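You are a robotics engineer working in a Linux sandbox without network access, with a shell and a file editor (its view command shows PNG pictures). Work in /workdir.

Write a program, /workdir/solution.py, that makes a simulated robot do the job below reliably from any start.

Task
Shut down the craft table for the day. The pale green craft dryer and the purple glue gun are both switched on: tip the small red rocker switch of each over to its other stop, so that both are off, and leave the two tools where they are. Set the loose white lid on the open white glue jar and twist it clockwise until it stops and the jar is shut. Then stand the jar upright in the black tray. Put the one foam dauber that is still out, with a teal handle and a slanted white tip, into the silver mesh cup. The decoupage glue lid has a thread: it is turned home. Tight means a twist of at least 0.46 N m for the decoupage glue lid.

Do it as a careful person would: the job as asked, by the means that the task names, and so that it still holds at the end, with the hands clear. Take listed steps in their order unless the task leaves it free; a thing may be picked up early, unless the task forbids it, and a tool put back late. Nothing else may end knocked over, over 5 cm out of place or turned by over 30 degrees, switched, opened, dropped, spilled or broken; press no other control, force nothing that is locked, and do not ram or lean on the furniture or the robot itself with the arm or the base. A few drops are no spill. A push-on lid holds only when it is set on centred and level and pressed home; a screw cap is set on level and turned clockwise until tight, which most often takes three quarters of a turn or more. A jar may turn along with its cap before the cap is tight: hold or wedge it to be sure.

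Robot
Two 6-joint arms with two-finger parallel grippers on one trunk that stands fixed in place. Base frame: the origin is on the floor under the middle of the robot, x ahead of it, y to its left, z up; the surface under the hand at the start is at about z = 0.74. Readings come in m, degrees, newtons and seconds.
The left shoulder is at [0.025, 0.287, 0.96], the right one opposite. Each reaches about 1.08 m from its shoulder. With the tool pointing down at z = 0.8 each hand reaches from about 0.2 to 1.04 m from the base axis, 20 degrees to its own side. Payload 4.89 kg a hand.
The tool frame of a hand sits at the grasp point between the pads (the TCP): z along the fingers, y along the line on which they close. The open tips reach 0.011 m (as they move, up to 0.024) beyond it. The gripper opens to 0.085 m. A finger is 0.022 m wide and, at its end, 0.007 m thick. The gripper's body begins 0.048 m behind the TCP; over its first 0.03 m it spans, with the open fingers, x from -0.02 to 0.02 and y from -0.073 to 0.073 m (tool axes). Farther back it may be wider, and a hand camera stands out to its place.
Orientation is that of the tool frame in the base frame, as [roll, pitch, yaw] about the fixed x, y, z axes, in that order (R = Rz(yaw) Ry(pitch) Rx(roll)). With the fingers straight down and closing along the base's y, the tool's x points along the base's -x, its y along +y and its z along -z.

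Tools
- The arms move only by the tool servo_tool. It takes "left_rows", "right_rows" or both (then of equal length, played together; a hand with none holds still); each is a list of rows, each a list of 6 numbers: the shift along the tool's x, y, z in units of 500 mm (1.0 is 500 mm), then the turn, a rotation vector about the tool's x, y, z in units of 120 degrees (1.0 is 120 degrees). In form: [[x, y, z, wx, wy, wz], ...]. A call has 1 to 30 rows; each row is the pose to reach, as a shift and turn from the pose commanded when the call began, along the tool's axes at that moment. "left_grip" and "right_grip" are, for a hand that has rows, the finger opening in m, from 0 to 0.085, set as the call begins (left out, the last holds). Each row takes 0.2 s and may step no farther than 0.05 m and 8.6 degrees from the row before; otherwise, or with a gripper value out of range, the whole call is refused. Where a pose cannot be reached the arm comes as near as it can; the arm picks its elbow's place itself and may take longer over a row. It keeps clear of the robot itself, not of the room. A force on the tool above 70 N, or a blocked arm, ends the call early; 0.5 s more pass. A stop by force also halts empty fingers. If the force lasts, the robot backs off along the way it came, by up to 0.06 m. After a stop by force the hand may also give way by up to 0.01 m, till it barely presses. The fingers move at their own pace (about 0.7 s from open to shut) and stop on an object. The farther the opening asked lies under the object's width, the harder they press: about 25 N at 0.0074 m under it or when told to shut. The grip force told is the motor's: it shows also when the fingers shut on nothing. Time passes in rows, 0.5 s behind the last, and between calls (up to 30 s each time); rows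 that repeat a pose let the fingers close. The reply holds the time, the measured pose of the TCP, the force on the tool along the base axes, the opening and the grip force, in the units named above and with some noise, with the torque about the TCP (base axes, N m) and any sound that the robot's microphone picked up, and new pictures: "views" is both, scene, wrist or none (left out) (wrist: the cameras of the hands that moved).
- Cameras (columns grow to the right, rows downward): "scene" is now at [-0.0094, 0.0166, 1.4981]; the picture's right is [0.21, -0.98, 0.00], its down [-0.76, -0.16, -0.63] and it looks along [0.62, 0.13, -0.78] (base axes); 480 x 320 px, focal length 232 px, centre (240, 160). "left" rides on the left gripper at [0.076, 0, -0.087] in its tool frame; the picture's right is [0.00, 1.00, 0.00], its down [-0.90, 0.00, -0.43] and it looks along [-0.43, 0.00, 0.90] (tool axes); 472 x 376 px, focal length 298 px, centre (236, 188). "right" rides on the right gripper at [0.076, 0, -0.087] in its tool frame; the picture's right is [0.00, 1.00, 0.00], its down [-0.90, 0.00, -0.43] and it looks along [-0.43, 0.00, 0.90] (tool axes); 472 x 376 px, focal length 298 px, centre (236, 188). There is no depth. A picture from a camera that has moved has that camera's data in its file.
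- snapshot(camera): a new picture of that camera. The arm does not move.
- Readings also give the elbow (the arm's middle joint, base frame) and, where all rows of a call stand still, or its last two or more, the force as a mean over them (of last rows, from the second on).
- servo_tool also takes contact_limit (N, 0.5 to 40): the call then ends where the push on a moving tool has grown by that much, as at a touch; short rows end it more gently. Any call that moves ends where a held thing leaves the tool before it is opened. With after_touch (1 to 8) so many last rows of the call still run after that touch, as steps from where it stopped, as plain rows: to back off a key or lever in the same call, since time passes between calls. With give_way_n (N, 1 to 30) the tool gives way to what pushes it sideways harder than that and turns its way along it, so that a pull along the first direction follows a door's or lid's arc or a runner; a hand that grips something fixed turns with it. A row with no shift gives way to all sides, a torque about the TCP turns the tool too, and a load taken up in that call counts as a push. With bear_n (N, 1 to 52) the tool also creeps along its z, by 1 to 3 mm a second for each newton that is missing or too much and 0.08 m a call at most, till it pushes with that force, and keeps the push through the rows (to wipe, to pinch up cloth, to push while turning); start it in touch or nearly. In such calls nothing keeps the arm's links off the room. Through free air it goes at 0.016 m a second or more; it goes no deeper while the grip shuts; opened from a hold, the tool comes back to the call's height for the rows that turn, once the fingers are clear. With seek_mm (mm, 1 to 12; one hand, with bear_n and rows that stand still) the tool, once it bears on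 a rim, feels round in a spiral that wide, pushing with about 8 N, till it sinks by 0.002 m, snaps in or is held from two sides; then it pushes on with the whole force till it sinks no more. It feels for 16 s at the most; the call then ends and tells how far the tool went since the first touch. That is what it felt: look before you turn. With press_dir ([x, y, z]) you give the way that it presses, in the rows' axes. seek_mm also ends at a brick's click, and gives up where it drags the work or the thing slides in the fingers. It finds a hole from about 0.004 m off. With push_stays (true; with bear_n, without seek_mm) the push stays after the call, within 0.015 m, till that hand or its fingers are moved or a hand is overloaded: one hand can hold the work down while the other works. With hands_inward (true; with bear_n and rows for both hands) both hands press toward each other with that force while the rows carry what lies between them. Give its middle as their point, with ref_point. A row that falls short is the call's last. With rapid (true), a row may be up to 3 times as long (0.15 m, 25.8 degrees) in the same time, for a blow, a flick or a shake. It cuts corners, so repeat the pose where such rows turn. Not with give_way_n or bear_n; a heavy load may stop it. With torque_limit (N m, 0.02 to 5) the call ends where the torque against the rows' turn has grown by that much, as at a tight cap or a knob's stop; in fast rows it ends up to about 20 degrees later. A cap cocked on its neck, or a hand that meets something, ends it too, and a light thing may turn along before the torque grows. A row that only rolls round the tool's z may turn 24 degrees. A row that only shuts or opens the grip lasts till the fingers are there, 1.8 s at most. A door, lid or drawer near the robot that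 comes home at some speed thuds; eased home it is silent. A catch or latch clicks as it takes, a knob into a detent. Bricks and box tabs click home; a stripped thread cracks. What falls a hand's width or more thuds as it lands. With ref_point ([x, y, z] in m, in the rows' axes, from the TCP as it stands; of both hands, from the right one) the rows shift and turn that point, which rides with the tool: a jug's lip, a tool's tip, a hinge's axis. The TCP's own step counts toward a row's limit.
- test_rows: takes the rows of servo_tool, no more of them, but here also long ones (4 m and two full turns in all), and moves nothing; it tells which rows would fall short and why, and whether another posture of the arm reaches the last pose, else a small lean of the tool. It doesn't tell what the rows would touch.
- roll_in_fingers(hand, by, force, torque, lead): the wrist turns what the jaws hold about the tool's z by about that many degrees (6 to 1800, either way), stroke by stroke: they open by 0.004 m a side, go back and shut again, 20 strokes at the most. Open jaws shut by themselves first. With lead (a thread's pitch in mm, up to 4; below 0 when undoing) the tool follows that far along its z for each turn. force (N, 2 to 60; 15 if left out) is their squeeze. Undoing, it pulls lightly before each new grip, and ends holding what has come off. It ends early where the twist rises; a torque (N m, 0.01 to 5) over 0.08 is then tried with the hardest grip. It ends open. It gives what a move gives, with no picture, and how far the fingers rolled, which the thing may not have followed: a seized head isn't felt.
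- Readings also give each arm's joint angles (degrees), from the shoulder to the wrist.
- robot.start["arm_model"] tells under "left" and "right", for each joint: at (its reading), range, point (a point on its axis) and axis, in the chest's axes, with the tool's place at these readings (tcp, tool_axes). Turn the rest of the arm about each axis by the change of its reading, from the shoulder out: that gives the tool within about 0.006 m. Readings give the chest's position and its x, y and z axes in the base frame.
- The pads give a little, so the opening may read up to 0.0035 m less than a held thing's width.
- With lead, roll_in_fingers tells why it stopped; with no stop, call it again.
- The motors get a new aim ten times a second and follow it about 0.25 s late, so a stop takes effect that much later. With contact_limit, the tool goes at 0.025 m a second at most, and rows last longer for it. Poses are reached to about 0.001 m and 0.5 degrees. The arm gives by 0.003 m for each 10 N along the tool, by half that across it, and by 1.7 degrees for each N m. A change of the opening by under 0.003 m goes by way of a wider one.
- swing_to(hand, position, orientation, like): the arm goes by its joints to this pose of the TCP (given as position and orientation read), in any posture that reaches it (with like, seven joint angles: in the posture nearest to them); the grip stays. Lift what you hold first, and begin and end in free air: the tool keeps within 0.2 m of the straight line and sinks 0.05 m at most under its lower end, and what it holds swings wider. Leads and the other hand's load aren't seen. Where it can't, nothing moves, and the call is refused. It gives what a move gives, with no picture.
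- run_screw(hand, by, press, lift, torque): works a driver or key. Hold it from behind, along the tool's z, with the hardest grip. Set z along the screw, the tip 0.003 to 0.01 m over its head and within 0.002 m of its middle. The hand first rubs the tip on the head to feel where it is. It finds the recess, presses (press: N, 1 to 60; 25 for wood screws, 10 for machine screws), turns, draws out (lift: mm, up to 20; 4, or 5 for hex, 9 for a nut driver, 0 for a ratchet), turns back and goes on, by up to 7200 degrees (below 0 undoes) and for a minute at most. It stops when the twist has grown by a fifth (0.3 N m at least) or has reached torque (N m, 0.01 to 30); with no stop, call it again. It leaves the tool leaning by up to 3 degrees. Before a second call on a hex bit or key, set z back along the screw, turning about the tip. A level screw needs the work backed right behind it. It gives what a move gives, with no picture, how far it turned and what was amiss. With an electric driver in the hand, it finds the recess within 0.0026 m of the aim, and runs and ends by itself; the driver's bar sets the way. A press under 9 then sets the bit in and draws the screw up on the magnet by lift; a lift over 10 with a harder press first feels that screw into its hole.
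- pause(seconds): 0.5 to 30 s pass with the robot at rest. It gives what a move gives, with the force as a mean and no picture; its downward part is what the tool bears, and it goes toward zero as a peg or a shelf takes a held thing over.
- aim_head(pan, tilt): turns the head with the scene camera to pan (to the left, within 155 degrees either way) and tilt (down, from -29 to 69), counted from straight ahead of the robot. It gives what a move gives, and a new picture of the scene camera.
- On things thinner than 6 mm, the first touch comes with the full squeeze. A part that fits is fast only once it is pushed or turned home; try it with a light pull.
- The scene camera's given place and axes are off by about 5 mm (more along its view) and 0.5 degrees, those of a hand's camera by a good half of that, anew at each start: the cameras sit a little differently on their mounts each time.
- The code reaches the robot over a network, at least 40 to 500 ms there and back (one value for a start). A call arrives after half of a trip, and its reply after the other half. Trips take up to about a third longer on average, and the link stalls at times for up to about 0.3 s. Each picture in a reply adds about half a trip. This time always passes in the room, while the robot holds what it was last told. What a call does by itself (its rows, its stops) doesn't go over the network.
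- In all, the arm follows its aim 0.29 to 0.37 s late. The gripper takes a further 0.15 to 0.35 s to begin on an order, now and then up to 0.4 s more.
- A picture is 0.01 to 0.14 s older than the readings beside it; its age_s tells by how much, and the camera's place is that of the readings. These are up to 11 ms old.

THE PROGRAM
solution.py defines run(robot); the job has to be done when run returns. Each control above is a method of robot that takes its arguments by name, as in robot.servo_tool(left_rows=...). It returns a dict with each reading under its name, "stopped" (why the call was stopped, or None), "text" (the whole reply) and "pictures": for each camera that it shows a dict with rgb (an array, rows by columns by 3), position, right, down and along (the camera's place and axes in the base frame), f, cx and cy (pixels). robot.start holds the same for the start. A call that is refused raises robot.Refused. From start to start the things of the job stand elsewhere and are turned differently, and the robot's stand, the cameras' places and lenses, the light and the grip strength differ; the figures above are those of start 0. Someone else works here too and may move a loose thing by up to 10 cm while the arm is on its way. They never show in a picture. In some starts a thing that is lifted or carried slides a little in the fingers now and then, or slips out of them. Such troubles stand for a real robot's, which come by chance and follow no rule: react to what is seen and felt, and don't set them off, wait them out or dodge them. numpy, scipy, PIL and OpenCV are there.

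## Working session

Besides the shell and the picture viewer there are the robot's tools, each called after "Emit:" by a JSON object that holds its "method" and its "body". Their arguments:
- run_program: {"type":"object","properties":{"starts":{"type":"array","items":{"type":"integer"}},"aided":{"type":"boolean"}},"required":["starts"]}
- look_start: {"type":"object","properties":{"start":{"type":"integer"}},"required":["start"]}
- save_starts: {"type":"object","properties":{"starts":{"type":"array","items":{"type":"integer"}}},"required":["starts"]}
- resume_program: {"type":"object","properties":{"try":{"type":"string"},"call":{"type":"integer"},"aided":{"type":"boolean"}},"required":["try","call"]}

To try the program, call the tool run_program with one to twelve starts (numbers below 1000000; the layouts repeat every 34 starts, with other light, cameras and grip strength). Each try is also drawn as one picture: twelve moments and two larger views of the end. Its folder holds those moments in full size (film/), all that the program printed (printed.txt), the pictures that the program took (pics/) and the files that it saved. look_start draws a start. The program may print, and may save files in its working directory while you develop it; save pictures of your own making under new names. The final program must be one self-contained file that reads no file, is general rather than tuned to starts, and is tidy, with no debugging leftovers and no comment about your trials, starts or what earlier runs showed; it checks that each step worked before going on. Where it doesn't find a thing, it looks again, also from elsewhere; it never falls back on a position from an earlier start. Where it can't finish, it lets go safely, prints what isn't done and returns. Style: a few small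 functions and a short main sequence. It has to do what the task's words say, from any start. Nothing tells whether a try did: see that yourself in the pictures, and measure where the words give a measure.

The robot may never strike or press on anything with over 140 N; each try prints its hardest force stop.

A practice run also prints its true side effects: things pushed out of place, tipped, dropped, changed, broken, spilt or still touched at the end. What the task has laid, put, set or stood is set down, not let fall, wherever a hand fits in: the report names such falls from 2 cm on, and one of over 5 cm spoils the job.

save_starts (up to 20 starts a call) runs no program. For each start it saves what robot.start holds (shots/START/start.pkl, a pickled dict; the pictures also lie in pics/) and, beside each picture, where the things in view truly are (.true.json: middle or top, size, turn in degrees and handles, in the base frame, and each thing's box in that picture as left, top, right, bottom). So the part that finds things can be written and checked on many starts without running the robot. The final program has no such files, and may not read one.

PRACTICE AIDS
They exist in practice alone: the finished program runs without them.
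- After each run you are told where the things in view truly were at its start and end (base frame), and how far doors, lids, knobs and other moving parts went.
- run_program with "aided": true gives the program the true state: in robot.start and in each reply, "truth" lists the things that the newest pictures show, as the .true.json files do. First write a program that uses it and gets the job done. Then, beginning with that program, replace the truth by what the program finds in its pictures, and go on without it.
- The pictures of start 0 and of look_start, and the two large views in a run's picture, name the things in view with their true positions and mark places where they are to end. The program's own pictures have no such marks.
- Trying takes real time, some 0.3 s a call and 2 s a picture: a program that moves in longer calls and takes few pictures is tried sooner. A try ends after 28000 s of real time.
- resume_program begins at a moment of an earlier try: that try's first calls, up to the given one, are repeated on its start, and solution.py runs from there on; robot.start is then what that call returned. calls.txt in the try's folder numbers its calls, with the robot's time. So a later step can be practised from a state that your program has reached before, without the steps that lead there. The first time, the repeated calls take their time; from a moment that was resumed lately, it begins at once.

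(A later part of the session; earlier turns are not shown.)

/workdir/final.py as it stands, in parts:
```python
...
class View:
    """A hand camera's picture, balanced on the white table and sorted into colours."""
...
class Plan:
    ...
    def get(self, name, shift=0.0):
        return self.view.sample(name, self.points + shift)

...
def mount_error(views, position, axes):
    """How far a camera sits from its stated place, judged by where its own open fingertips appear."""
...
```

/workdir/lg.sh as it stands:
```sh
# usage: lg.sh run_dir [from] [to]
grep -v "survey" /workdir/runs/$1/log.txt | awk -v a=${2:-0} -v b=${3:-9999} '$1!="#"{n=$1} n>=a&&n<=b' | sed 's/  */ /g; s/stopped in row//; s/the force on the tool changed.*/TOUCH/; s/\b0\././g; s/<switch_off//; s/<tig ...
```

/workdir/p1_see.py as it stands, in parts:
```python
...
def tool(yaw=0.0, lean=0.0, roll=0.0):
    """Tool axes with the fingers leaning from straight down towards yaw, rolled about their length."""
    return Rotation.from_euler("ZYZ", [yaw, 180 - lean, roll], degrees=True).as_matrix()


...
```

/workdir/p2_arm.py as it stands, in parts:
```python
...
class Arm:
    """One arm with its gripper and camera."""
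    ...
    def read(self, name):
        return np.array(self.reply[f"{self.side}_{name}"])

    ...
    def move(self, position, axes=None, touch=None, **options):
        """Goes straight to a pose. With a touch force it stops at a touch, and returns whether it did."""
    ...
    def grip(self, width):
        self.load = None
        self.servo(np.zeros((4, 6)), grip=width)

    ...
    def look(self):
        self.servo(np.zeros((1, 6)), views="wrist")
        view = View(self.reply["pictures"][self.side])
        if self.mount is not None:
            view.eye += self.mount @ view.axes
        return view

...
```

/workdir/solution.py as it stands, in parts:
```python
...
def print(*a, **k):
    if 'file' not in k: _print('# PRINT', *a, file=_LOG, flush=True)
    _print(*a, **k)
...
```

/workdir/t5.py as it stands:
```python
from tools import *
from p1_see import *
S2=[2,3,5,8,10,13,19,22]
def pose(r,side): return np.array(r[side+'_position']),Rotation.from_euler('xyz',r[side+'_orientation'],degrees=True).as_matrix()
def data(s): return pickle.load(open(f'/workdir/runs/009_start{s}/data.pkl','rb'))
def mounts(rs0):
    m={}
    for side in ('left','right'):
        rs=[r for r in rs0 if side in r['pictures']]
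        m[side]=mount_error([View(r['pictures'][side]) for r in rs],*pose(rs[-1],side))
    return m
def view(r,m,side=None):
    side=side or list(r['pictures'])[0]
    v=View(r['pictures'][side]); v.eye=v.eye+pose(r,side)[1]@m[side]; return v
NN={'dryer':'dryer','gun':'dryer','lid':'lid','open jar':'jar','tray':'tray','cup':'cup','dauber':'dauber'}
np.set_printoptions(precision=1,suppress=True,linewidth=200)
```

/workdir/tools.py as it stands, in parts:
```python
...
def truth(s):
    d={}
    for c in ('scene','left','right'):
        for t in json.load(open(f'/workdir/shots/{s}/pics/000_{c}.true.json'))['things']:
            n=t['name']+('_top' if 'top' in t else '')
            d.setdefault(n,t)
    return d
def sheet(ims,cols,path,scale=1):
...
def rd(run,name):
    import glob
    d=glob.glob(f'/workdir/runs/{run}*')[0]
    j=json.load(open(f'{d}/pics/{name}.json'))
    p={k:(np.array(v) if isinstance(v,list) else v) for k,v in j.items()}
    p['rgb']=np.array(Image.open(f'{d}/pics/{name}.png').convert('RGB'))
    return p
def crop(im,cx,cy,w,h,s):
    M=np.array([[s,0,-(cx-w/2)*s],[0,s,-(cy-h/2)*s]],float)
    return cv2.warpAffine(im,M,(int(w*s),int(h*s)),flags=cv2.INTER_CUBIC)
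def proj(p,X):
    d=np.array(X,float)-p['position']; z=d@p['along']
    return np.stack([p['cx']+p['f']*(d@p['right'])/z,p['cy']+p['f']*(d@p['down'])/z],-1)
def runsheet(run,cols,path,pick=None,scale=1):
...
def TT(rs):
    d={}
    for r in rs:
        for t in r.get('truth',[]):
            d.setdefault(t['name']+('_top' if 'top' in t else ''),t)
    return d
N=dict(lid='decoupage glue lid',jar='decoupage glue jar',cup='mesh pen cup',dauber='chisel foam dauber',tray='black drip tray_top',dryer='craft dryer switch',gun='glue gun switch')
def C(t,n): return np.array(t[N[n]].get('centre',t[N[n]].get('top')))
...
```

View /workdir/o.png

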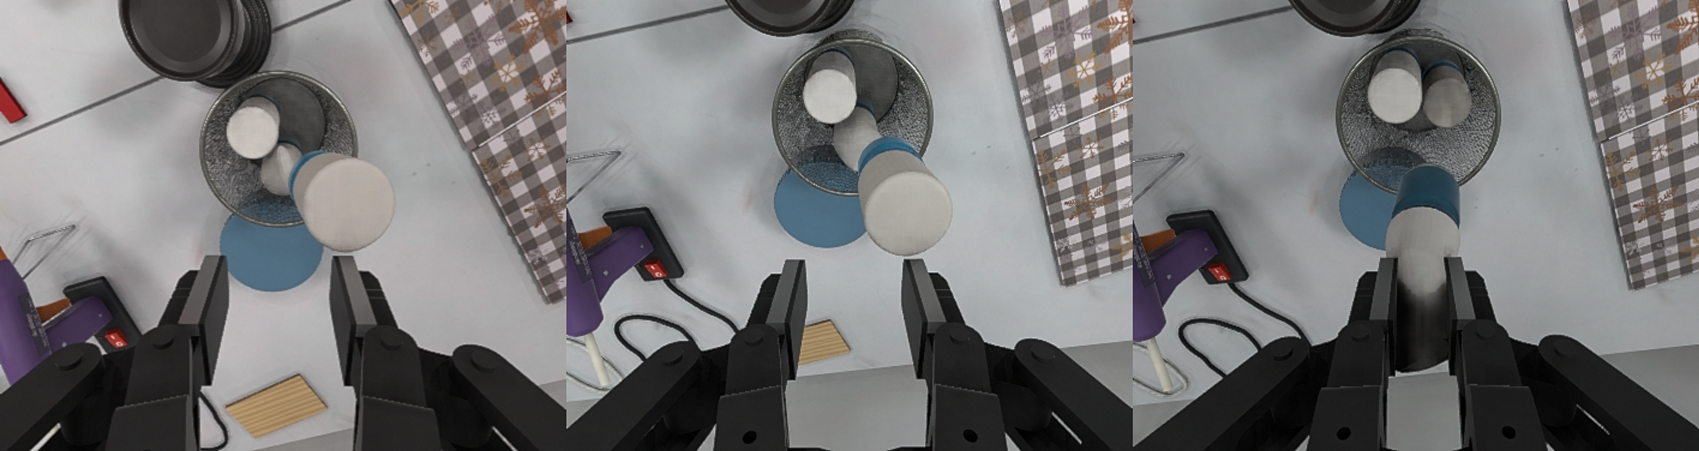

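View /workdir/runs/011_start3/film.png

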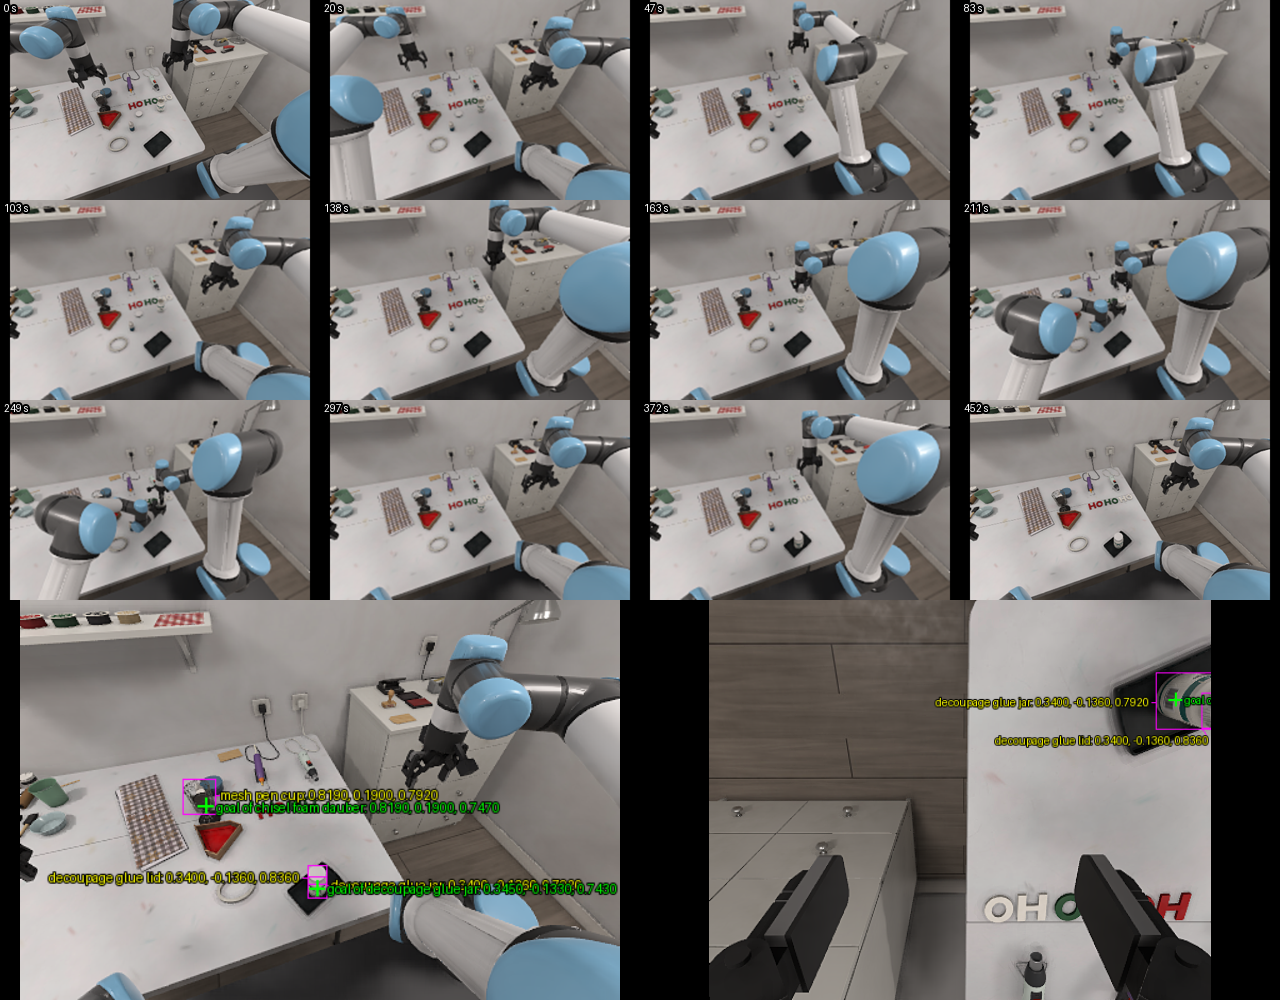

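```bash
cd /workdir; cat > x1.py <<'E'

def run(robot):
    print(list(robot.start.keys()))
    L,R=Arm(robot,'left'),Arm(robot,'right')
    p=L.position.copy()
    R.move(np.array([0.6,-0.15,1.1]),tool())
    R.move(np.array([0.72,0.03,1.0]),tool(55,55))
    R.look()
    for w in (0.0,0.085,0.036):
        L.grip(w); L.grip(w); L.look(); R.look(); print(w,L.width,L.read('force'))
E
cat p1_see.py p2_arm.py x1.py > solution.py
```

```text
(no output)
```

Emit:
{"method": "resume_program", "body": {"try": "011_start3", "call": 186}}

```text
start 3: the program ran to its end; ended at 470 s after 15 calls; force stops 0; side effects: dauber short tipped; picture: runs/012_start3/film.png
truly, at the start (base frame, m): craft dryer switch middle [0.896, -0.276, 0.801], turned to 10.0 degrees (shut -10.0, open 10.0); glue gun switch middle [0.969, -0.055, 0.753], turned to 10.0 degrees (shut -10.0, open 10.0); decoupage glue jar middle [0.607, -0.24, 0.788], turned -98.0 degrees; black drip tray top [0.345, -0.133, 0.743], turned 25.0 degrees; chisel foam dauber middle [0.496, -0.001, 0.76], turned -16.0 degrees; mesh pen cup middle [0.818, 0.189, 0.792], turned -90.0 degrees; chisel foam dauber head middle [0.493, 0.0, 0.803]; house-shaped wooden box middle [0.643, 0.161, 0.758], turned -130.0 degrees; red house plaque middle [0.639, 0.157, 0.749], turned -130.0 degrees; black candle holder middle [0.737, 0.17, 0.799], turned -90.0 degrees; masking tape roll middle [0.42, 0.1, 0.746], turned -90.0 degrees; round foam dauber head middle [0.802, 0.178, 0.804]; decoupage glue lid middle [0.61, -0.07, 0.747], turned -90.0 degrees; short foam dauber head middle [0.817, 0.208, 0.793]; red h letter middle [0.71, -0.035, 0.743], turned -86.0 degrees; round foam dauber middle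 [0.802, 0.178, 0.759], turned -90.0 degrees
truly, at the end (base frame, m): glue gun switch middle [0.969, -0.055, 0.753], turned to -10.0 degrees (shut -10.0, open 10.0); decoupage glue jar middle [0.34, -0.133, 0.792], turned -102.0 degrees; chisel foam dauber middle [0.839, 0.187, 0.764], turned -30.0 degrees; mesh pen cup middle [0.819, 0.189, 0.792], turned -89.0 degrees; short foam dauber head middle [0.842, 0.158, 0.861]; short foam dauber middle [0.82, 0.17, 0.838], turned -113.0 degrees; chisel foam dauber head middle [0.836, 0.189, 0.807]; round foam dauber head middle [0.797, 0.184, 0.804]; paste tub lid middle [0.907, 0.15, 0.779], turned 60.0 degrees; black candle holder middle [0.737, 0.17, 0.799], turned -90.0 degrees; round foam dauber middle [0.799, 0.183, 0.76], turned -92.0 degrees; blue paste tub middle [0.907, 0.15, 0.761], turned 60.0 degrees; red h letter middle [0.71, -0.035, 0.743], turned -86.0 degrees; glue gun trigger middle [0.888, -0.055, 0.802], turned to -0.0 degrees (shut 0.0, open 16.0); house-shaped wooden box middle [0.643, 0.161, 0.758], turned -130.0 degrees; red o letter middle [0.714, -0.095, 0.743], turned -95.0 degrees
truly, parts that move: craft dryer switch turns from -10 (shut) to 10 (open) degrees: 10 at the start, -10 to 10 on the way, -10 at the end; glue gun switch turns from -10 (shut) to 10 (open) degrees: 10 at the start, -10 to 10 on the way, -10 at the end; glue stick in the gun slides from 0 (shut) to 48 (open) mm: 0 at the start, 0 to 0 on the way, 0 at the end; glue gun trigger turns from 0 (shut) to 16 (open) degrees: -0 at the start, -0 to -0 on the way, -0 at the end
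['stopped', 'text', 'time', 'left_position', 'left_orientation', 'left_force', 'left_mean force', 'left_ft_torque', 'left_gripper_width', 'left_finger_force', 'left_joint angles', 'left_elbow', 'right_position', 'right_orientation', 'right_force', 'right_mean force', 'right_ft_torque', 'right_gripper_width', 'right_finger_force', 'right_joint angles', 'right_elbow', "left joints allow a turn about the tool's z of", 'chest position', 'chest axes', 'head pan, tilt', 'pictures', 'arm_model']
0.0 0.0002 [ 0.6 -0.9  0.2]
0.085 0.0852 [-0.5  0.6 -0.5]
0.036 0.0364 [-0.1  1.2 -0.4]
```

```bash
cd /workdir; ls runs/012_start3/pics; python3 -c "
from tools import *
runsheet('012_start3',4,'o.png',slice(-8,None))
"
```

```text
223_left.json
223_left.png
226_right.json
226_right.png
230_left.json
230_left.png
231_right.json
231_right.png
234_left.json
234_left.png
235_right.json
235_right.png
238_left.json
238_left.png
239_right.json
239_right.png
8
```

View /workdir/o.png

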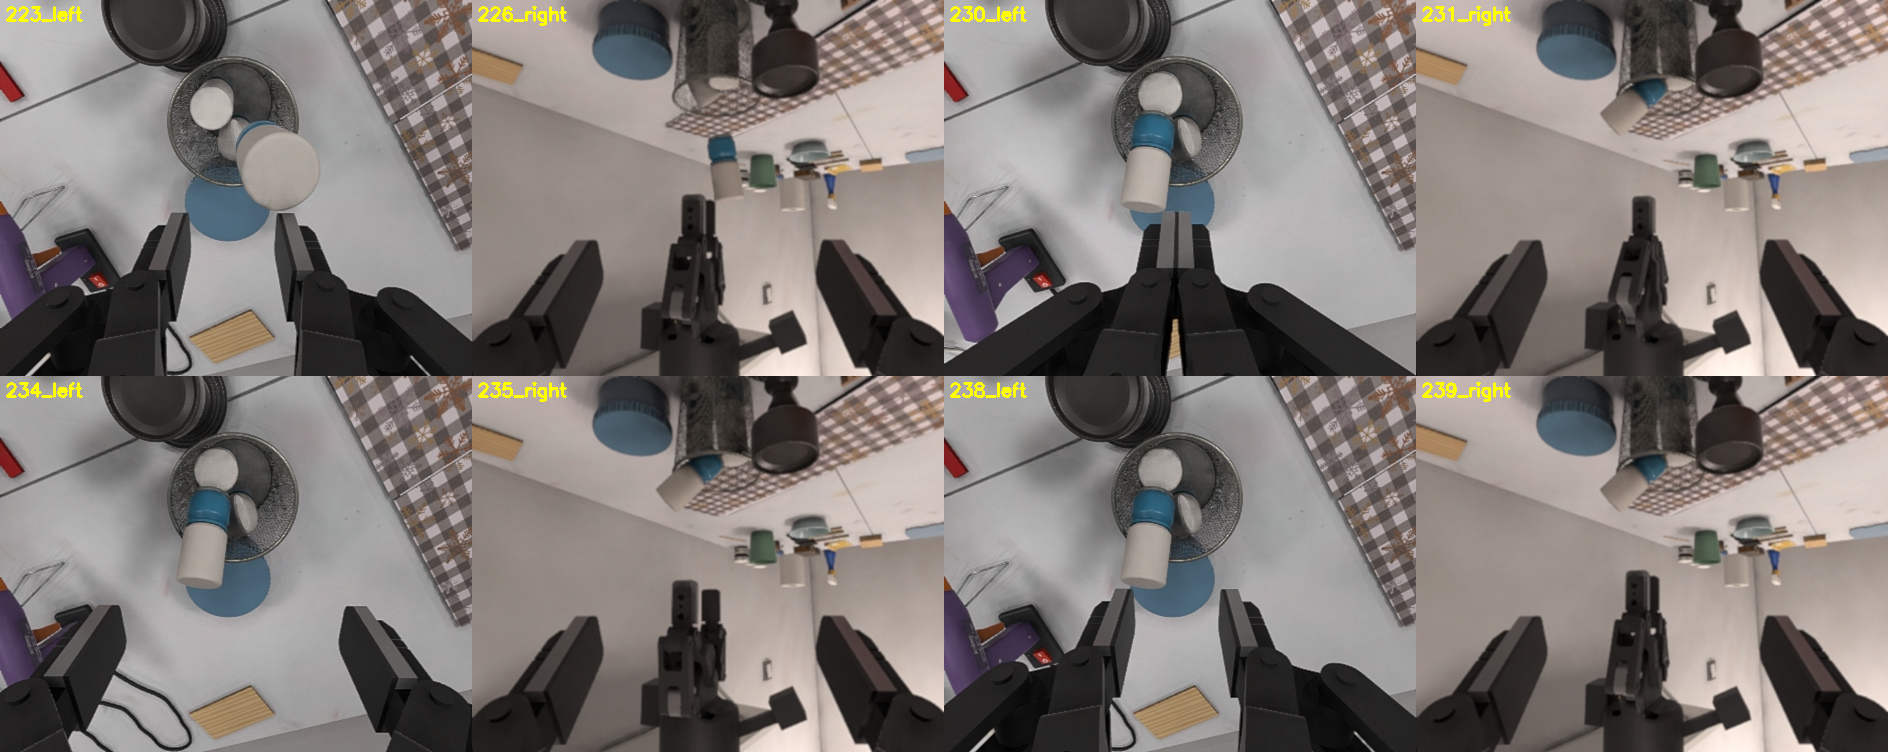

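```bash
cd /workdir; python3 -c "
from t5 import *
ims=[]
for s in S2:
    d=data(s); r=d['dauber']; r=r if isinstance(r,dict) else r[0]
    t=TT(d['survey']+[r]); c=C(t,'dauber')
    side=list(r['pictures'])[0]; p=r['pictures'][side]
    uv=proj(p,[c[0],c[1],.8]); ims.append(crop(np.array(p['rgb']),uv[0],uv[1],130,170,2.6))
    if s==2:
        for k in t:
            if 'dauber' in k or 'cup' in k: print(t[k])
sheet(ims,4,'o.png')
"
```

```text
{'name': 'chisel foam dauber', 'centre': [0.603, -0.146, 0.76], 'size': [0.031, 0.031, 0.04], 'yaw': 27.0, 'tilt': 0, 'foot_top_z': [0.74, 0.78]}
{'name': 'mesh pen cup', 'centre': [0.818, 0.289, 0.792], 'size': [0.093, 0.091, 0.103], 'yaw': -90.0, 'tilt': 0, 'foot_top_z': [0.74, 0.843]}
{'name': 'round foam dauber head', 'centre': [0.802, 0.278, 0.804], 'corners': [[0.813, 0.267, 0.783], [0.808, 0.292, 0.781], [0.788, 0.284, 0.78], [0.796, 0.264, 0.804]], 'top_z': 0.833}
{'name': 'short foam dauber head', 'centre': [0.817, 0.308, 0.793], 'corners': [[0.832, 0.304, 0.784], [0.822, 0.323, 0.803], [0.803, 0.312, 0.803], [0.814, 0.293, 0.793]], 'top_z': 0.813}
{'name': 'chisel foam dauber head', 'centre': [0.6, -0.147, 0.803], 'corners': [[0.614, -0.136, 0.793], [0.593, -0.134, 0.799], [0.585, -0.161, 0.829], [0.61, -0.16, 0.793]], 'top_z': 0.838}
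{'name': 'short foam dauber', 'centre': [0.817, 0.308, 0.758], 'size': [0.031, 0.031, 0.029], 'yaw': -90.0, 'tilt': 0, 'foot_top_z': [0.744, 0.773]}
```

View /workdir/o.png

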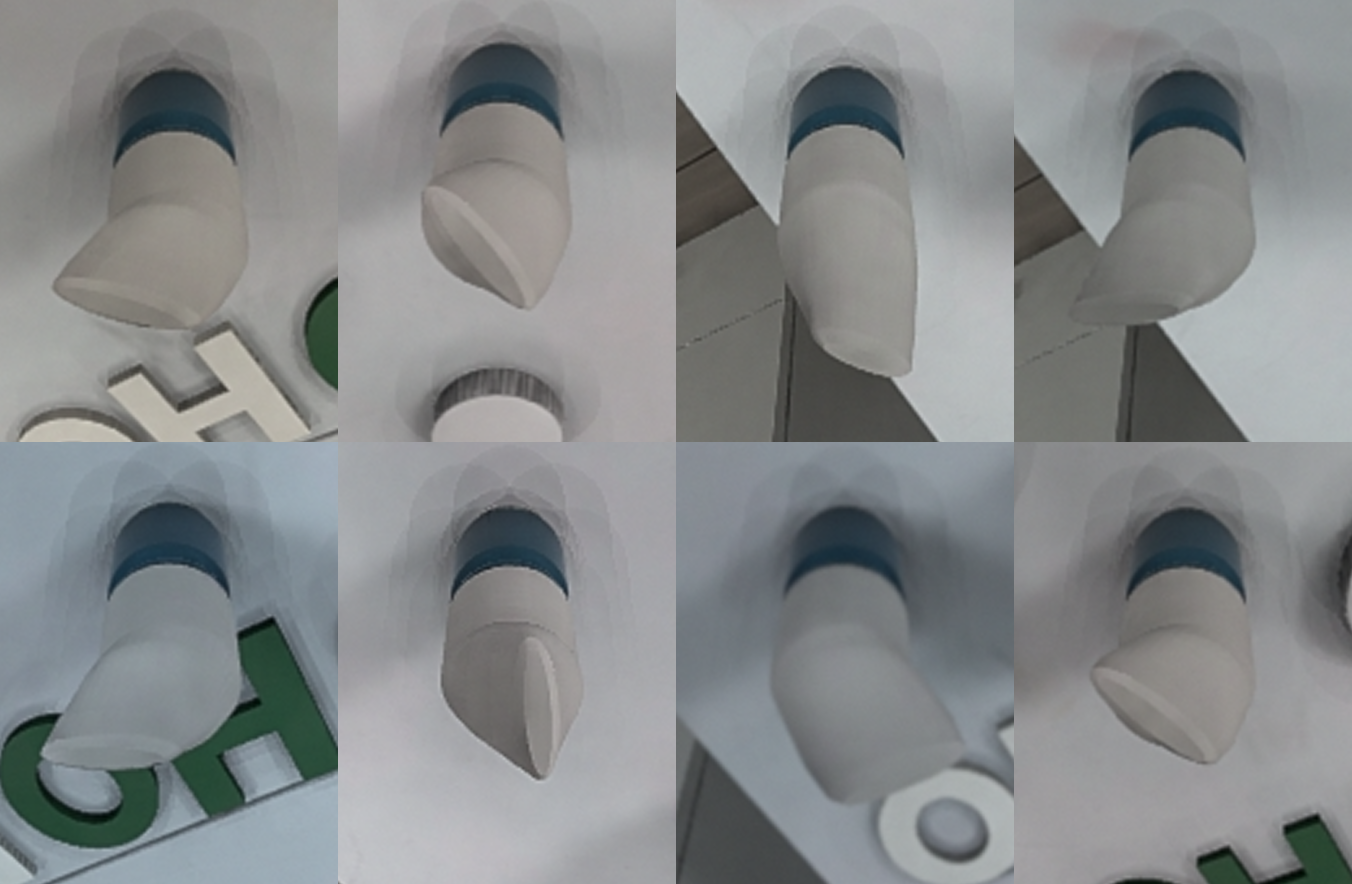

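```bash
cd /workdir; python3 -c "
from tools import *
for s in range(24):
    t=truth(s); o=[s]
    for n in ('cup','lid','jar','dauber','tray','dryer','gun'):
        try: c=C(t,n); o.append(f'{n[:3]} {c[0]:.2f},{c[1]:.2f}'+(f\"/{t[N[n]].get('yaw',0):.0f}\" if n in('cup','tray') else ''))
        except Exception as e: o.append(n[:3]+' -')
    print(*o)
"; sh lg.sh 011_start22 140 150; sh lg.sh 011_start22 168 177;  sh lg.sh 011_start19 38 56
```

```text
0 cup 0.87,0.24/-90 lid 0.66,-0.02 jar 0.68,-0.19 dau 0.60,-0.12 tra 0.34,-0.13/-135 dry 0.95,-0.23 gun 1.02,-0.01
1 cup 0.87,0.24/-90 lid 0.66,-0.02 jar 0.55,-0.19 dau 0.62,-0.32 tra 0.35,-0.09/-95 dry 0.95,-0.23 gun 1.02,-0.01
2 cup 0.82,0.29/-90 lid 0.61,0.03 jar 0.47,0.01 dau 0.60,-0.15 tra 0.29,0.03/162 dry 0.90,-0.18 gun 0.97,0.04
3 cup 0.82,0.19/-90 lid 0.61,-0.07 jar 0.61,-0.24 dau 0.50,-0.00 tra 0.34,-0.13/25 dry 0.90,-0.28 gun 0.97,-0.06
4 cup 0.87,0.24/-90 lid 0.66,-0.02 jar 0.52,-0.20 dau 0.52,-0.33 tra 0.39,0.01/96 dry 0.95,-0.23 gun 1.02,-0.01
5 cup 0.82,0.19/-90 lid 0.61,-0.07 jar 0.55,-0.23 dau 0.50,-0.37 tra 0.36,-0.08/7 dry 0.90,-0.28 gun -
6 cup 0.82,0.29/-90 lid 0.61,0.03 jar 0.51,0.05 dau 0.51,-0.10 tra 0.37,0.00/4 dry 0.90,-0.18 gun 0.97,0.04
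7 cup 0.82,0.29/-90 lid - jar 0.49,0.09 dau 0.62,-0.05 tra 0.30,0.13/-8 dry 0.90,-0.18 gun 0.97,0.04
8 cup 0.87,0.24/-90 lid - jar 0.53,-0.07 dau 0.54,-0.31 tra 0.35,-0.14/39 dry 0.95,-0.23 gun 1.02,-0.01
9 cup 0.82,0.29/-90 lid - jar 0.56,-0.15 dau 0.52,-0.08 tra 0.30,-0.07/149 dry 0.90,-0.18 gun 0.97,0.04
10 cup 0.82,0.29/-90 lid 0.61,0.03 jar 0.52,-0.14 dau 0.65,-0.05 tra 0.31,-0.03/161 dry 0.90,-0.18 gun -
11 cup 0.82,0.29/-90 lid - jar 0.49,-0.05 dau 0.58,-0.16 tra 0.34,-0.07/-62 dry 0.90,-0.18 gun 0.97,0.04
12 cup 0.82,0.24/-90 lid 0.61,-0.02 jar 0.50,-0.06 dau 0.54,-0.31 tra 0.32,-0.09/-129 dry 0.90,-0.23 gun -
13 cup 0.87,0.24/-90 lid 0.66,-0.02 jar 0.66,-0.18 dau 0.52,-0.23 tra 0.35,-0.15/-21 dry 0.95,-0.23 gun -
14 cup 0.82,0.19/-90 lid 0.61,-0.07 jar 0.54,-0.09 dau 0.50,-0.38 tra 0.33,-0.17/146 dry 0.90,-0.28 gun 0.97,-0.06
15 cup 0.87,0.24/-90 lid - jar 0.55,-0.07 dau 0.57,0.02 tra 0.35,-0.07/5 dry 0.95,-0.23 gun 1.02,-0.01
16 cup 0.87,0.19/-90 lid 0.66,-0.07 jar 0.62,-0.23 dau 0.53,-0.29 tra 0.43,-0.17/-99 dry - gun 1.02,-0.06
17 cup 0.82,0.29/-90 lid - jar 0.51,-0.02 dau 0.51,-0.22 tra 0.33,-0.01/-69 dry 0.90,-0.18 gun 0.97,0.04
18 cup 0.82,0.24/-90 lid - jar 0.47,0.04 dau 0.54,-0.15 tra 0.36,-0.12/27 dry 0.90,-0.23 gun 0.97,-0.01
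19 cup 0.82,0.39/-90 lid 0.61,0.13 jar 0.63,-0.04 dau 0.60,-0.13 tra 0.46,-0.01/18 dry 0.90,-0.08 gun 0.97,0.14
20 cup 0.82,0.29/-90 lid 0.61,0.03 jar 0.54,0.01 dau 0.49,-0.13 tra 0.32,-0.10/-6 dry 0.90,-0.18 gun -
21 cup 0.82,0.24/-90 lid - jar 0.52,-0.01 dau 0.55,-0.32 tra 0.44,-0.14/-69 dry 0.90,-0.23 gun 0.97,-0.01
22 cup 1.03,0.23/89 lid 0.61,-0.02 jar 0.50,-0.13 dau 0.57,-0.08 tra 0.29,0.18/176 dry 0.90,-0.23 gun 0.97,-0.01
23 cup 0.82,0.29/-90 lid 0.61,0.03 jar 0.48,-0.20 dau 0.63,-0.26 tra 0.29,-0.04/143 dry 0.90,-0.18 gun -
140 l move [.2913 .1804 .819 ] F [-.9 -.6 -.3] Tz .0 w .0555 25.0  8 (left hand): TOUCH
141 l grip [.2913 .1803 .819 ] F [ .3 .9 -.2] Tz .0 w .0799 .1 
142 l move [.2898 .1815 .9809] F [ . -.2 -.2] Tz .02 w .0799 .0 
143 l look [.2898 .1815 .9808] F [ .5 .5 -.3] Tz -.02 w .0799 .0 
# spot capped jar [.2939 .1808 .841 ] score .84
144 l move<travel<park [.2897 .1815 .9707] F [-.5 .7 .6] Tz .0 w .0797 .1 
145 l move<travel<park [.3599 .4181 1.0981] F [-.2 -.8 .3] Tz -.03 w .0851 .1 
# choose left [1.0335 .2259 .839 ] yaw/lean/roll 0 30 0 cpu 2.1
146 l move<travel<approach [.9628 .2245 .9692] F [-.3 .4 -.2] Tz -.01 w .0851 .0 
147 l move<travel<approach [.9639 .2247 .9605] F [-.2 -.2 .3] Tz -.02 w .0851 .1 
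148 l look<approach [.9638 .2247 .9604] F [ .2 .8 -.1] Tz -.02 w .0851 .0 
# spot cup [1.0296 .2268 .843 ] score .58
# PRINT Setback: no hand can get there
# spot dryer [ .8916 -.2256 .803 ] 6 score .74
# spot gun [ .9652 -.0025 .754 ] -1 score .66
# spot lid None score .25
# spot open jar None score .24
# spot capped jar [.2926 .1803 .841 ] score .84
# spot tray None score .11
# spot cup [1.0331 .2285 .843 ] score .57
# spot dauber [ .5697 -.0767 .766 ] score .49
# choose left [1.0331 .2285 .839 ] yaw/lean/roll -40 30 0 cpu 2.5
174 l move<travel<approach [.9804 .2744 .9716] F [.9 .6 .3] Tz .0 w .0851 .1 
175 l move<travel<approach [.9801 .2738 .9611] F [ . .5 -.4] Tz -.01 w .0851 .1 
176 l look<approach [.9801 .2737 .9614] F [ . -.6 -.1] Tz -.03 w .0851 .1 
# spot cup [1.028 .2266 .843 ] score .25
# PRINT Setback: no hand can get there
# spot dryer [ .8925 -.2252 .803 ] 5 score .79
# spot gun [ .9664 -.0027 .754 ] score .66
# spot lid None score .3
# spot open jar None score .27
# spot capped jar [.2936 .1815 .841 ] score .83
# spot tray None score .11
# spot cup [1.0305 .2262 .843 ] score .71
# spot dauber [ .5703 -.0776 .766 ] score .38
# choose left [1.0305 .2262 .839 ] yaw/lean/roll -20 30 0 cpu 1.9
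38 r move<travel<park [ .8817 -.0787 .9695] F [-.2 -.2 -.1] Tz .01 w .0 24.0 
39 r move<travel<park [ .3608 -.4195 1.1003] F [-.2 . -.5] Tz -.01 w .0852 .1 
# choose left [.9752 .157 .7863] yaw/lean/roll -90 52 30 cpu 2.1
40 l move<travel<approach [.5683 .3374 .9969] F [-.8 -.3 -.2] Tz -.01 w .0852 .0 
41 l move<travel<approach [.967 .2618 .9713] F [.5 .4 .1] Tz -.03 w .0852 .0 
42 l move<travel<approach [.977 .2594 .8671] F [ .5 -.4 -1.3] Tz .01 w .0852 .0 
43 l look<approach [.9771 .2594 .8675] F [. .1 .1] Tz -.02 w .0852 .0 
# spot gun [.9702 .1479 .754 ] -1 score .61
# fit rocker [.9667 .1428 .754 ] -.5 moved [-3.5285 -5.1628]
44 l grip [.9769 .2591 .8673] F [-.7 -.1 -.1] Tz -.01 w .0 24.3 
45 l move [.9754 .2254 .8426] F [ .5 -1. .5] Tz -.02 w .0 23.8 
46 l move<settle [.975 .1534 .7868] F [-.8 . .4] Tz .01 w .0 23.5 
47 l move<settle [.975 .1534 .7868] F [ .1 -.8 .4] Tz .02 w .0 24.3 
48 l move<settle [.9758 .1537 .7856] F [.2 .7 .8] Tz .0 w .0 23.4 
49 l move [.9763 .1539 .7786] F [.7 .3 .9] Tz -.01 w .0 23.9 heard: click  5 (left hand): TOUCH
50 l move [.9754 .1537 .7857] F [.2 .3 . ] Tz .02 w .0 24.1 
51 l move [.9742 .2604 .8681] F [ 1.1 .6 -.1] Tz .02 w .0 23.7 
52 l look [.9743 .2603 .8679] F [-.3 .5 .1] Tz -.01 w .0 24.1 
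# PRINT Setback: its lamp is still lit
# PRINT Setback: the left arm fell short
# PRINT Setback: the left arm fell short
# spot dryer [ .8953 -.0764 .803 ] 11 score .78
# spot gun [.9665 .1463 .754 ] -1 score .52
# spot lid [.6106 .1313 .755 ] score .96
# spot open jar [ .6295 -.0379 .836 ] score .84
# spot capped jar None score .42
# spot tray [ .4694 -.0112 .748 ] score .61
# spot cup [.8187 .3894 .843 ] score .65
# spot dauber [ .6021 -.1294 .766 ] score .45
# choose left [.9745 .159 .7847] yaw/lean/roll -90 52 0 cpu 2.1
```

```bash
cd /workdir; sed 's/  */ /g' runs/011_start19/log.txt | awk '$1>=52&&$1<=62' | cut -c1-200; sed 's/  */ /g' runs/011_start19/log.txt | tail -8 | cut -c1-200;  ls runs/011_start19/pics | grep png | tr '\n' ' '; python3 -c "
from tools import *
import glob
f=sorted(glob.glob('runs/011_start19/pics/*left.png'))
ims=[rd('011_start19',n)['rgb'] for n in [x.split('/')[-1][:-4] for x in f if 50<int(x.split('/')[-1][:3])<66]]
sheet(ims,3,'o.png',1.5)
"
```

```text
52 l look<switch_off [0.9743 0.2603 0.8679] F [-0.3 0.5 0.1] Tz -0.01 w 0.0 24.1 
53 l move<travel<park<clear_hands<survey [0.9747 0.2584 0.9239] F [ 0.1 -0.4 -0.6] Tz -0.02 w 0.0 23.5 
54 l move<travel<park<clear_hands<survey [0.9738 0.2593 0.9362] F [-0.5 -0.5 -0.1] Tz 0.01 w 0.0 23.9 
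55 l move<travel<park<clear_hands<survey [0.9714 0.2586 0.9583] F [-0.4 -0.4 -0.2] Tz 0.0 w 0.0 24.1 
56 l move<travel<park<clear_hands<survey [0.5634 0.341 1.1275] F [-0.8 -0.4 0. ] Tz -0.04 w 0.0 23.2 
57 l move<travel<park<clear_hands<survey [0.3616 0.4163 1.0997] F [-0.2 0.2 0.2] Tz 0.01 w 0.0854 0.0 
58 l move<travel<survey [0.3649 0.2594 1.0813] F [ 0.4 -1. 1.1] Tz 0.01 w 0.0854 0.0 
59 l look<survey [0.365 0.2596 1.0813] F [-0.1 0.2 -0.3] Tz 0.02 w 0.0854 0.0 
60 l move<travel<survey [0.5041 0.1163 1.0825] F [-0.1 -0.6 0.4] Tz -0.01 w 0.0854 0.0 
61 l look<survey [0.5038 0.1165 1.0822] F [-0.8 -0.6 -0.4] Tz -0.01 w 0.0854 0.1 
62 l move<travel<survey [0.584 0.3526 1.0753] F [ 0.9 0.4 -0.5] Tz 0.01 w 0.0854 0.0 
124 l move<switch_off [0.9764 0.1556 0.7789] F [-0.8 0. 0.8] Tz -0.01 w 0.0002 17.9 stopped in row 4 (left hand): the force on the tool changed by as much as was asked; the commanded pose now lies on 
125 l move<switch_off [0.9781 0.155 0.7837] F [-0.4 0.5 0.9] Tz 0.01 w 0.0002 17.9 
126 l move<switch_off [0.9742 0.2599 0.865 ] F [ 0.7 -0.1 0.7] Tz -0.04 w 0.0002 17.4 
127 l look<switch_off [0.9742 0.2598 0.8649] F [-0.1 0. 1. ] Tz -0.01 w 0.0002 17.6 
# PRINT Setback: its lamp is still lit
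128 l move<travel<park<clear_hands<run<<module><_run_code<_run_module_as_main [0.971 0.2579 0.9443] F [-0.2 -1. -0.2] Tz 0.02 w 0.0002 17.8 
# PRINT The hands could not go home: the left arm fell short
# PRINT Not done: switch off the glue gun; set the lid on the jar; twist the lid tight; stand the jar in the tray; put the dauber into the cup
000_left.png 000_right.png 000_scene.png 006_left.png 009_left.png 011_left.png 014_left.png 016_left.png 020_right.png 022_right.png 025_right.png 028_right.png 030_right.png 036_right.png 048_right.png 056_left.png 067_left.png 076_left.png 078_left.png 081_left.png 083_left.png 085_left.png 090_right.png 093_right.png 095_right.png 097_right.png 100_right.png 106_left.png 115_left.png 120_left.png 122_left.png 124_left.png 126_left.png 129_left.png 133_right.png 136_right.png 138_right.png 140_right.png 142_right.png 148_left.png 156_left.png 
```

View /workdir/o.png

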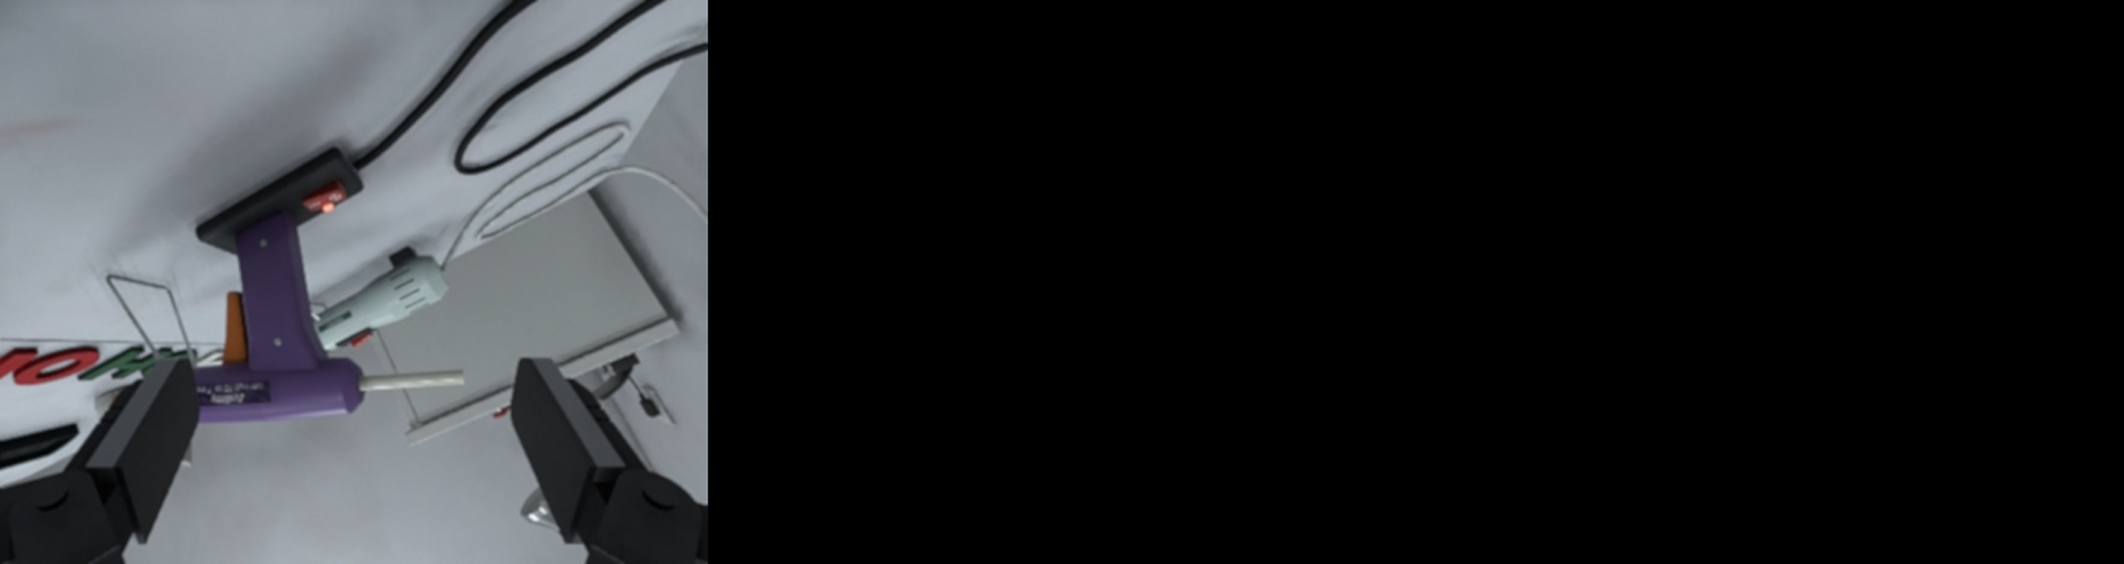

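```bash
cd /workdir; cat > t9.py <<'E'
from tools import *
import glob,re,sys,json
import final as F
np.set_printoptions(precision=2,suppress=True,linewidth=200)
def looks(run):
    """(log number, side, function chain, picture) for each look of a run"""
    L=[l for l in open(f'runs/{run}/log.txt') if re.match(r'\d+ . look',l)]
    f=[x.split('/')[-1][:-4] for x in sorted(glob.glob(f'runs/{run}/pics/*.png')) if '/000_' not in x]
    assert len(L)==len(f),(len(L),len(f))
    return [(int(l.split()[0]),l.split()[1],l.split()[2],n) for l,n in zip(L,f)]
def mounts(run):
    lk=looks(run); m={}
    for s,side in (('l','left'),('r','right')):
        ns=[n for _,k,c,n in lk if k==s][:5]; vs=[F.View(rd(run,n)) for n in ns]
        v=vs[-1]; CA=np.array([[0,1,0],[-.9,0,-.43],[-.43,0,.9]]); 
        j=[l for l in open(f'runs/{run}/log.txt') if re.match(r'\d+ %s look'%s,l)][4]
        pos=np.array(j.split('[')[1].split(']')[0].split(),float)
        ang=np.arctan2(.43,.9); CA=np.array([[0,1,0],[-np.cos(ang),0,-np.sin(ang)],[-np.sin(ang),0,np.cos(ang)]])
        axes=v.axes.T@CA
        m[s]=v.axes@axes@F.mount_error(vs,pos,axes)
    return m
def views(run):
    m=mounts(run); o=[]
    for k,s,c,n in looks(run):
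        v=F.View(rd(run,n)); v.eye+=m[s]@v.axes; o.append((k,c,n,v))
    return o
def start(run): return int(run.split('start')[1])
def off(s):
    t=truth(s%34); return C(t,'cup')*0+np.r_[(C(t,'dryer')-[.946,-.226,0])[:2],0] if N['dryer'] in t else np.r_[(C(t,'gun')-[1.019,-.005,0])[:2],0]
RUNS=['010_start0']+['011_start%d'%s for s in (2,3,5,10,19,22)]
if __name__=='__main__':
  ims=[]
  for run in RUNS:
    o=off(start(run)); 
    for k,c,n in [(k,c,n) for k,s,c,n in looks(run) if 'switch_off' in c][:4]:
        p=rd(run,n); X=np.array([.946,-.226,.803] if k<39 and p['position'][1]-o[1]<-.13 and k<33 or k<38 and 'approach' not in c else [1.019,-.005,.754])+o
        uv=proj(p,X); ims.append(crop(p['rgb'],uv[0],uv[1],70,60,3.5))
    print(run,[ (np.array(l.split('[')[1].split(']')[0].split(),float)-o-x)[:2]*1000 for l,x in zip([l for l in open(f'runs/{run}/log.txt') if 'fit rocker' in l],([.946,-.226,0],[1.019,-.005,0]))],[l.split('roll')[-1].split('cpu')[0] for l in open(f'runs/{run}/log.txt') if 'choose' in l][:2])
  sheet(ims,8,'o.png')
E
python3 t9.py
```

```text
010_start0 [array([0.2, 0.3]), array([0.1, 1. ])] [' 0 12 15 ', ' 60 52 -60 ']
011_start2 [array([-2.5,  0. ]), array([-2.3, -1.9])] [' 0 12 0 ', ' -80 44 45 ']
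011_start3 [array([-2.4,  0.1]), array([-2.2, -3. ])] [' 0 12 0 ', ' 80 44 -45 ']
011_start5 [array([-2.2,  1. ]), array([-2.9, -0.8])] [' 0 12 15 ', ' 80 52 -30 ']
011_start10 [array([-2.4,  0.2]), array([-0.8, -1.8])] [' 0 12 0 ', ' -80 44 45 ']
011_start19 [array([-0.2,  0.7]), array([-2.3, -2.2])] [' 0 12 0 ', ' -90 52 30 ']
011_start22 [array([-1.4,  0.7]), array([ 0.5, -2.9])] [' 0 12 -15 ', ' -80 44 45 ']
```

View /workdir/o.png

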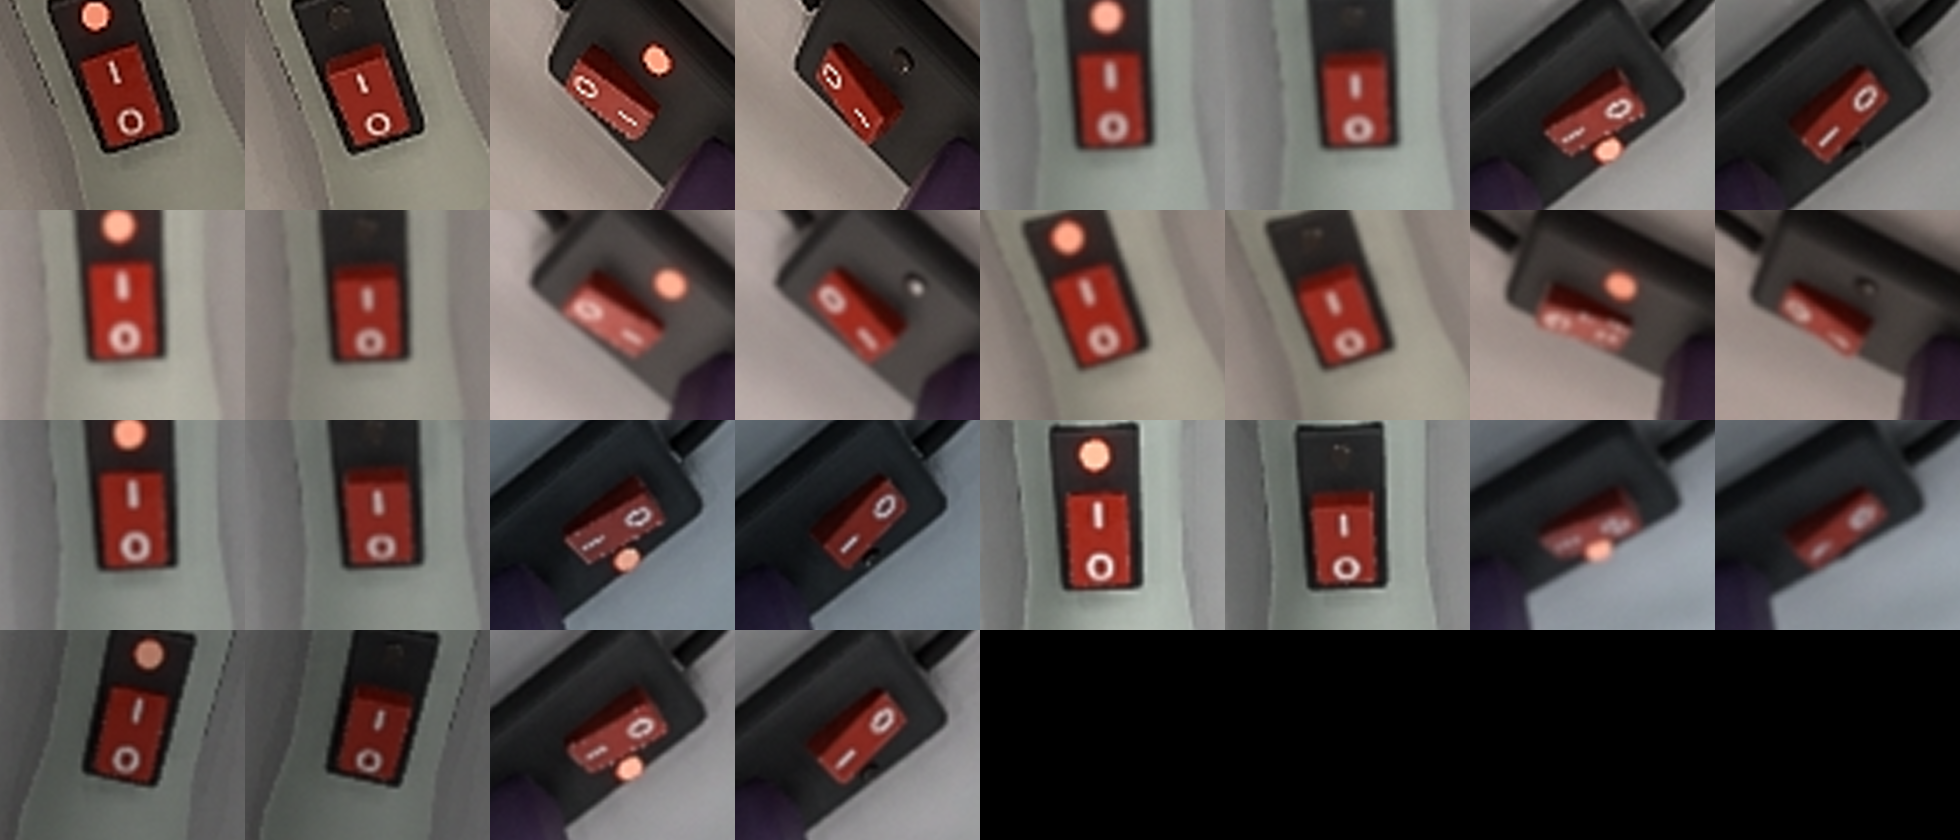

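```bash
cd /workdir; cat > t10.py <<'E'
from t9 import *
for run in RUNS:
    o=off(start(run)); out=[]
    lk=[(k,c,n) for k,s,c,n in looks(run) if 'switch_off' in c][:4]
    for i,(k,c,n) in enumerate(lk):
        p=rd(run,n); X=np.array([.946,-.226,.803] if i<2 else [1.019,-.005,.754])+o
        rgb=p['rgb'].astype(np.float32); light=rgb.sum(2); w=np.median(rgb[light>=np.percentile(light,65)],axis=0); rgb/=w
        r,g,b=cv2.split(cv2.GaussianBlur(rgb,(0,0),.8)+.03)
        u,v=proj(p,X).astype(int); sl=np.s_[max(v-35,0):v+35,u-35:u+35]
        m=(r*(r/b>1.3)*(g/r>.45))[sl]; j=np.unravel_index(m.argmax(),m.shape)
        out.append(f'{m.max():.2f} ({g[sl][j]:.2f},{b[sl][j]:.2f}) w{w[0]:.0f}')
    print(run,*out,sep=' | ')
E
python3 t10.py
```

```text
010_start0 | 1.79 (1.20,1.04) w139 | 1.31 (1.01,1.00) w152 | 1.57 (1.12,0.96) w164 | 1.17 (0.89,0.87) w165
011_start2 | 1.62 (1.14,0.99) w160 | 1.19 (0.92,0.90) w165 | 1.57 (1.16,1.01) w165 | 1.18 (0.89,0.87) w152
011_start3 | 1.43 (1.11,0.96) w182 | 1.20 (0.92,0.90) w157 | 1.39 (1.04,0.90) w187 | 1.12 (0.86,0.84) w180
011_start5 | 1.60 (1.15,0.98) w162 | 1.22 (0.93,0.92) w161 | 1.49 (1.04,0.90) w170 | 1.18 (0.92,0.90) w160
011_start10 | 1.69 (1.11,0.91) w152 | 1.20 (0.90,0.88) w147 | 1.76 (1.16,0.96) w131 | 1.20 (0.89,0.85) w127
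011_start19 | 1.48 (1.14,0.95) w176 | 1.27 (0.95,0.92) w158 | 1.67 (1.14,0.97) w152 | 1.12 (0.87,0.85) w142
011_start22 | 1.66 (1.14,0.97) w108 | 1.28 (0.96,0.93) w104 | 1.61 (1.17,1.01) w160 | 1.10 (0.85,0.83) w164
```

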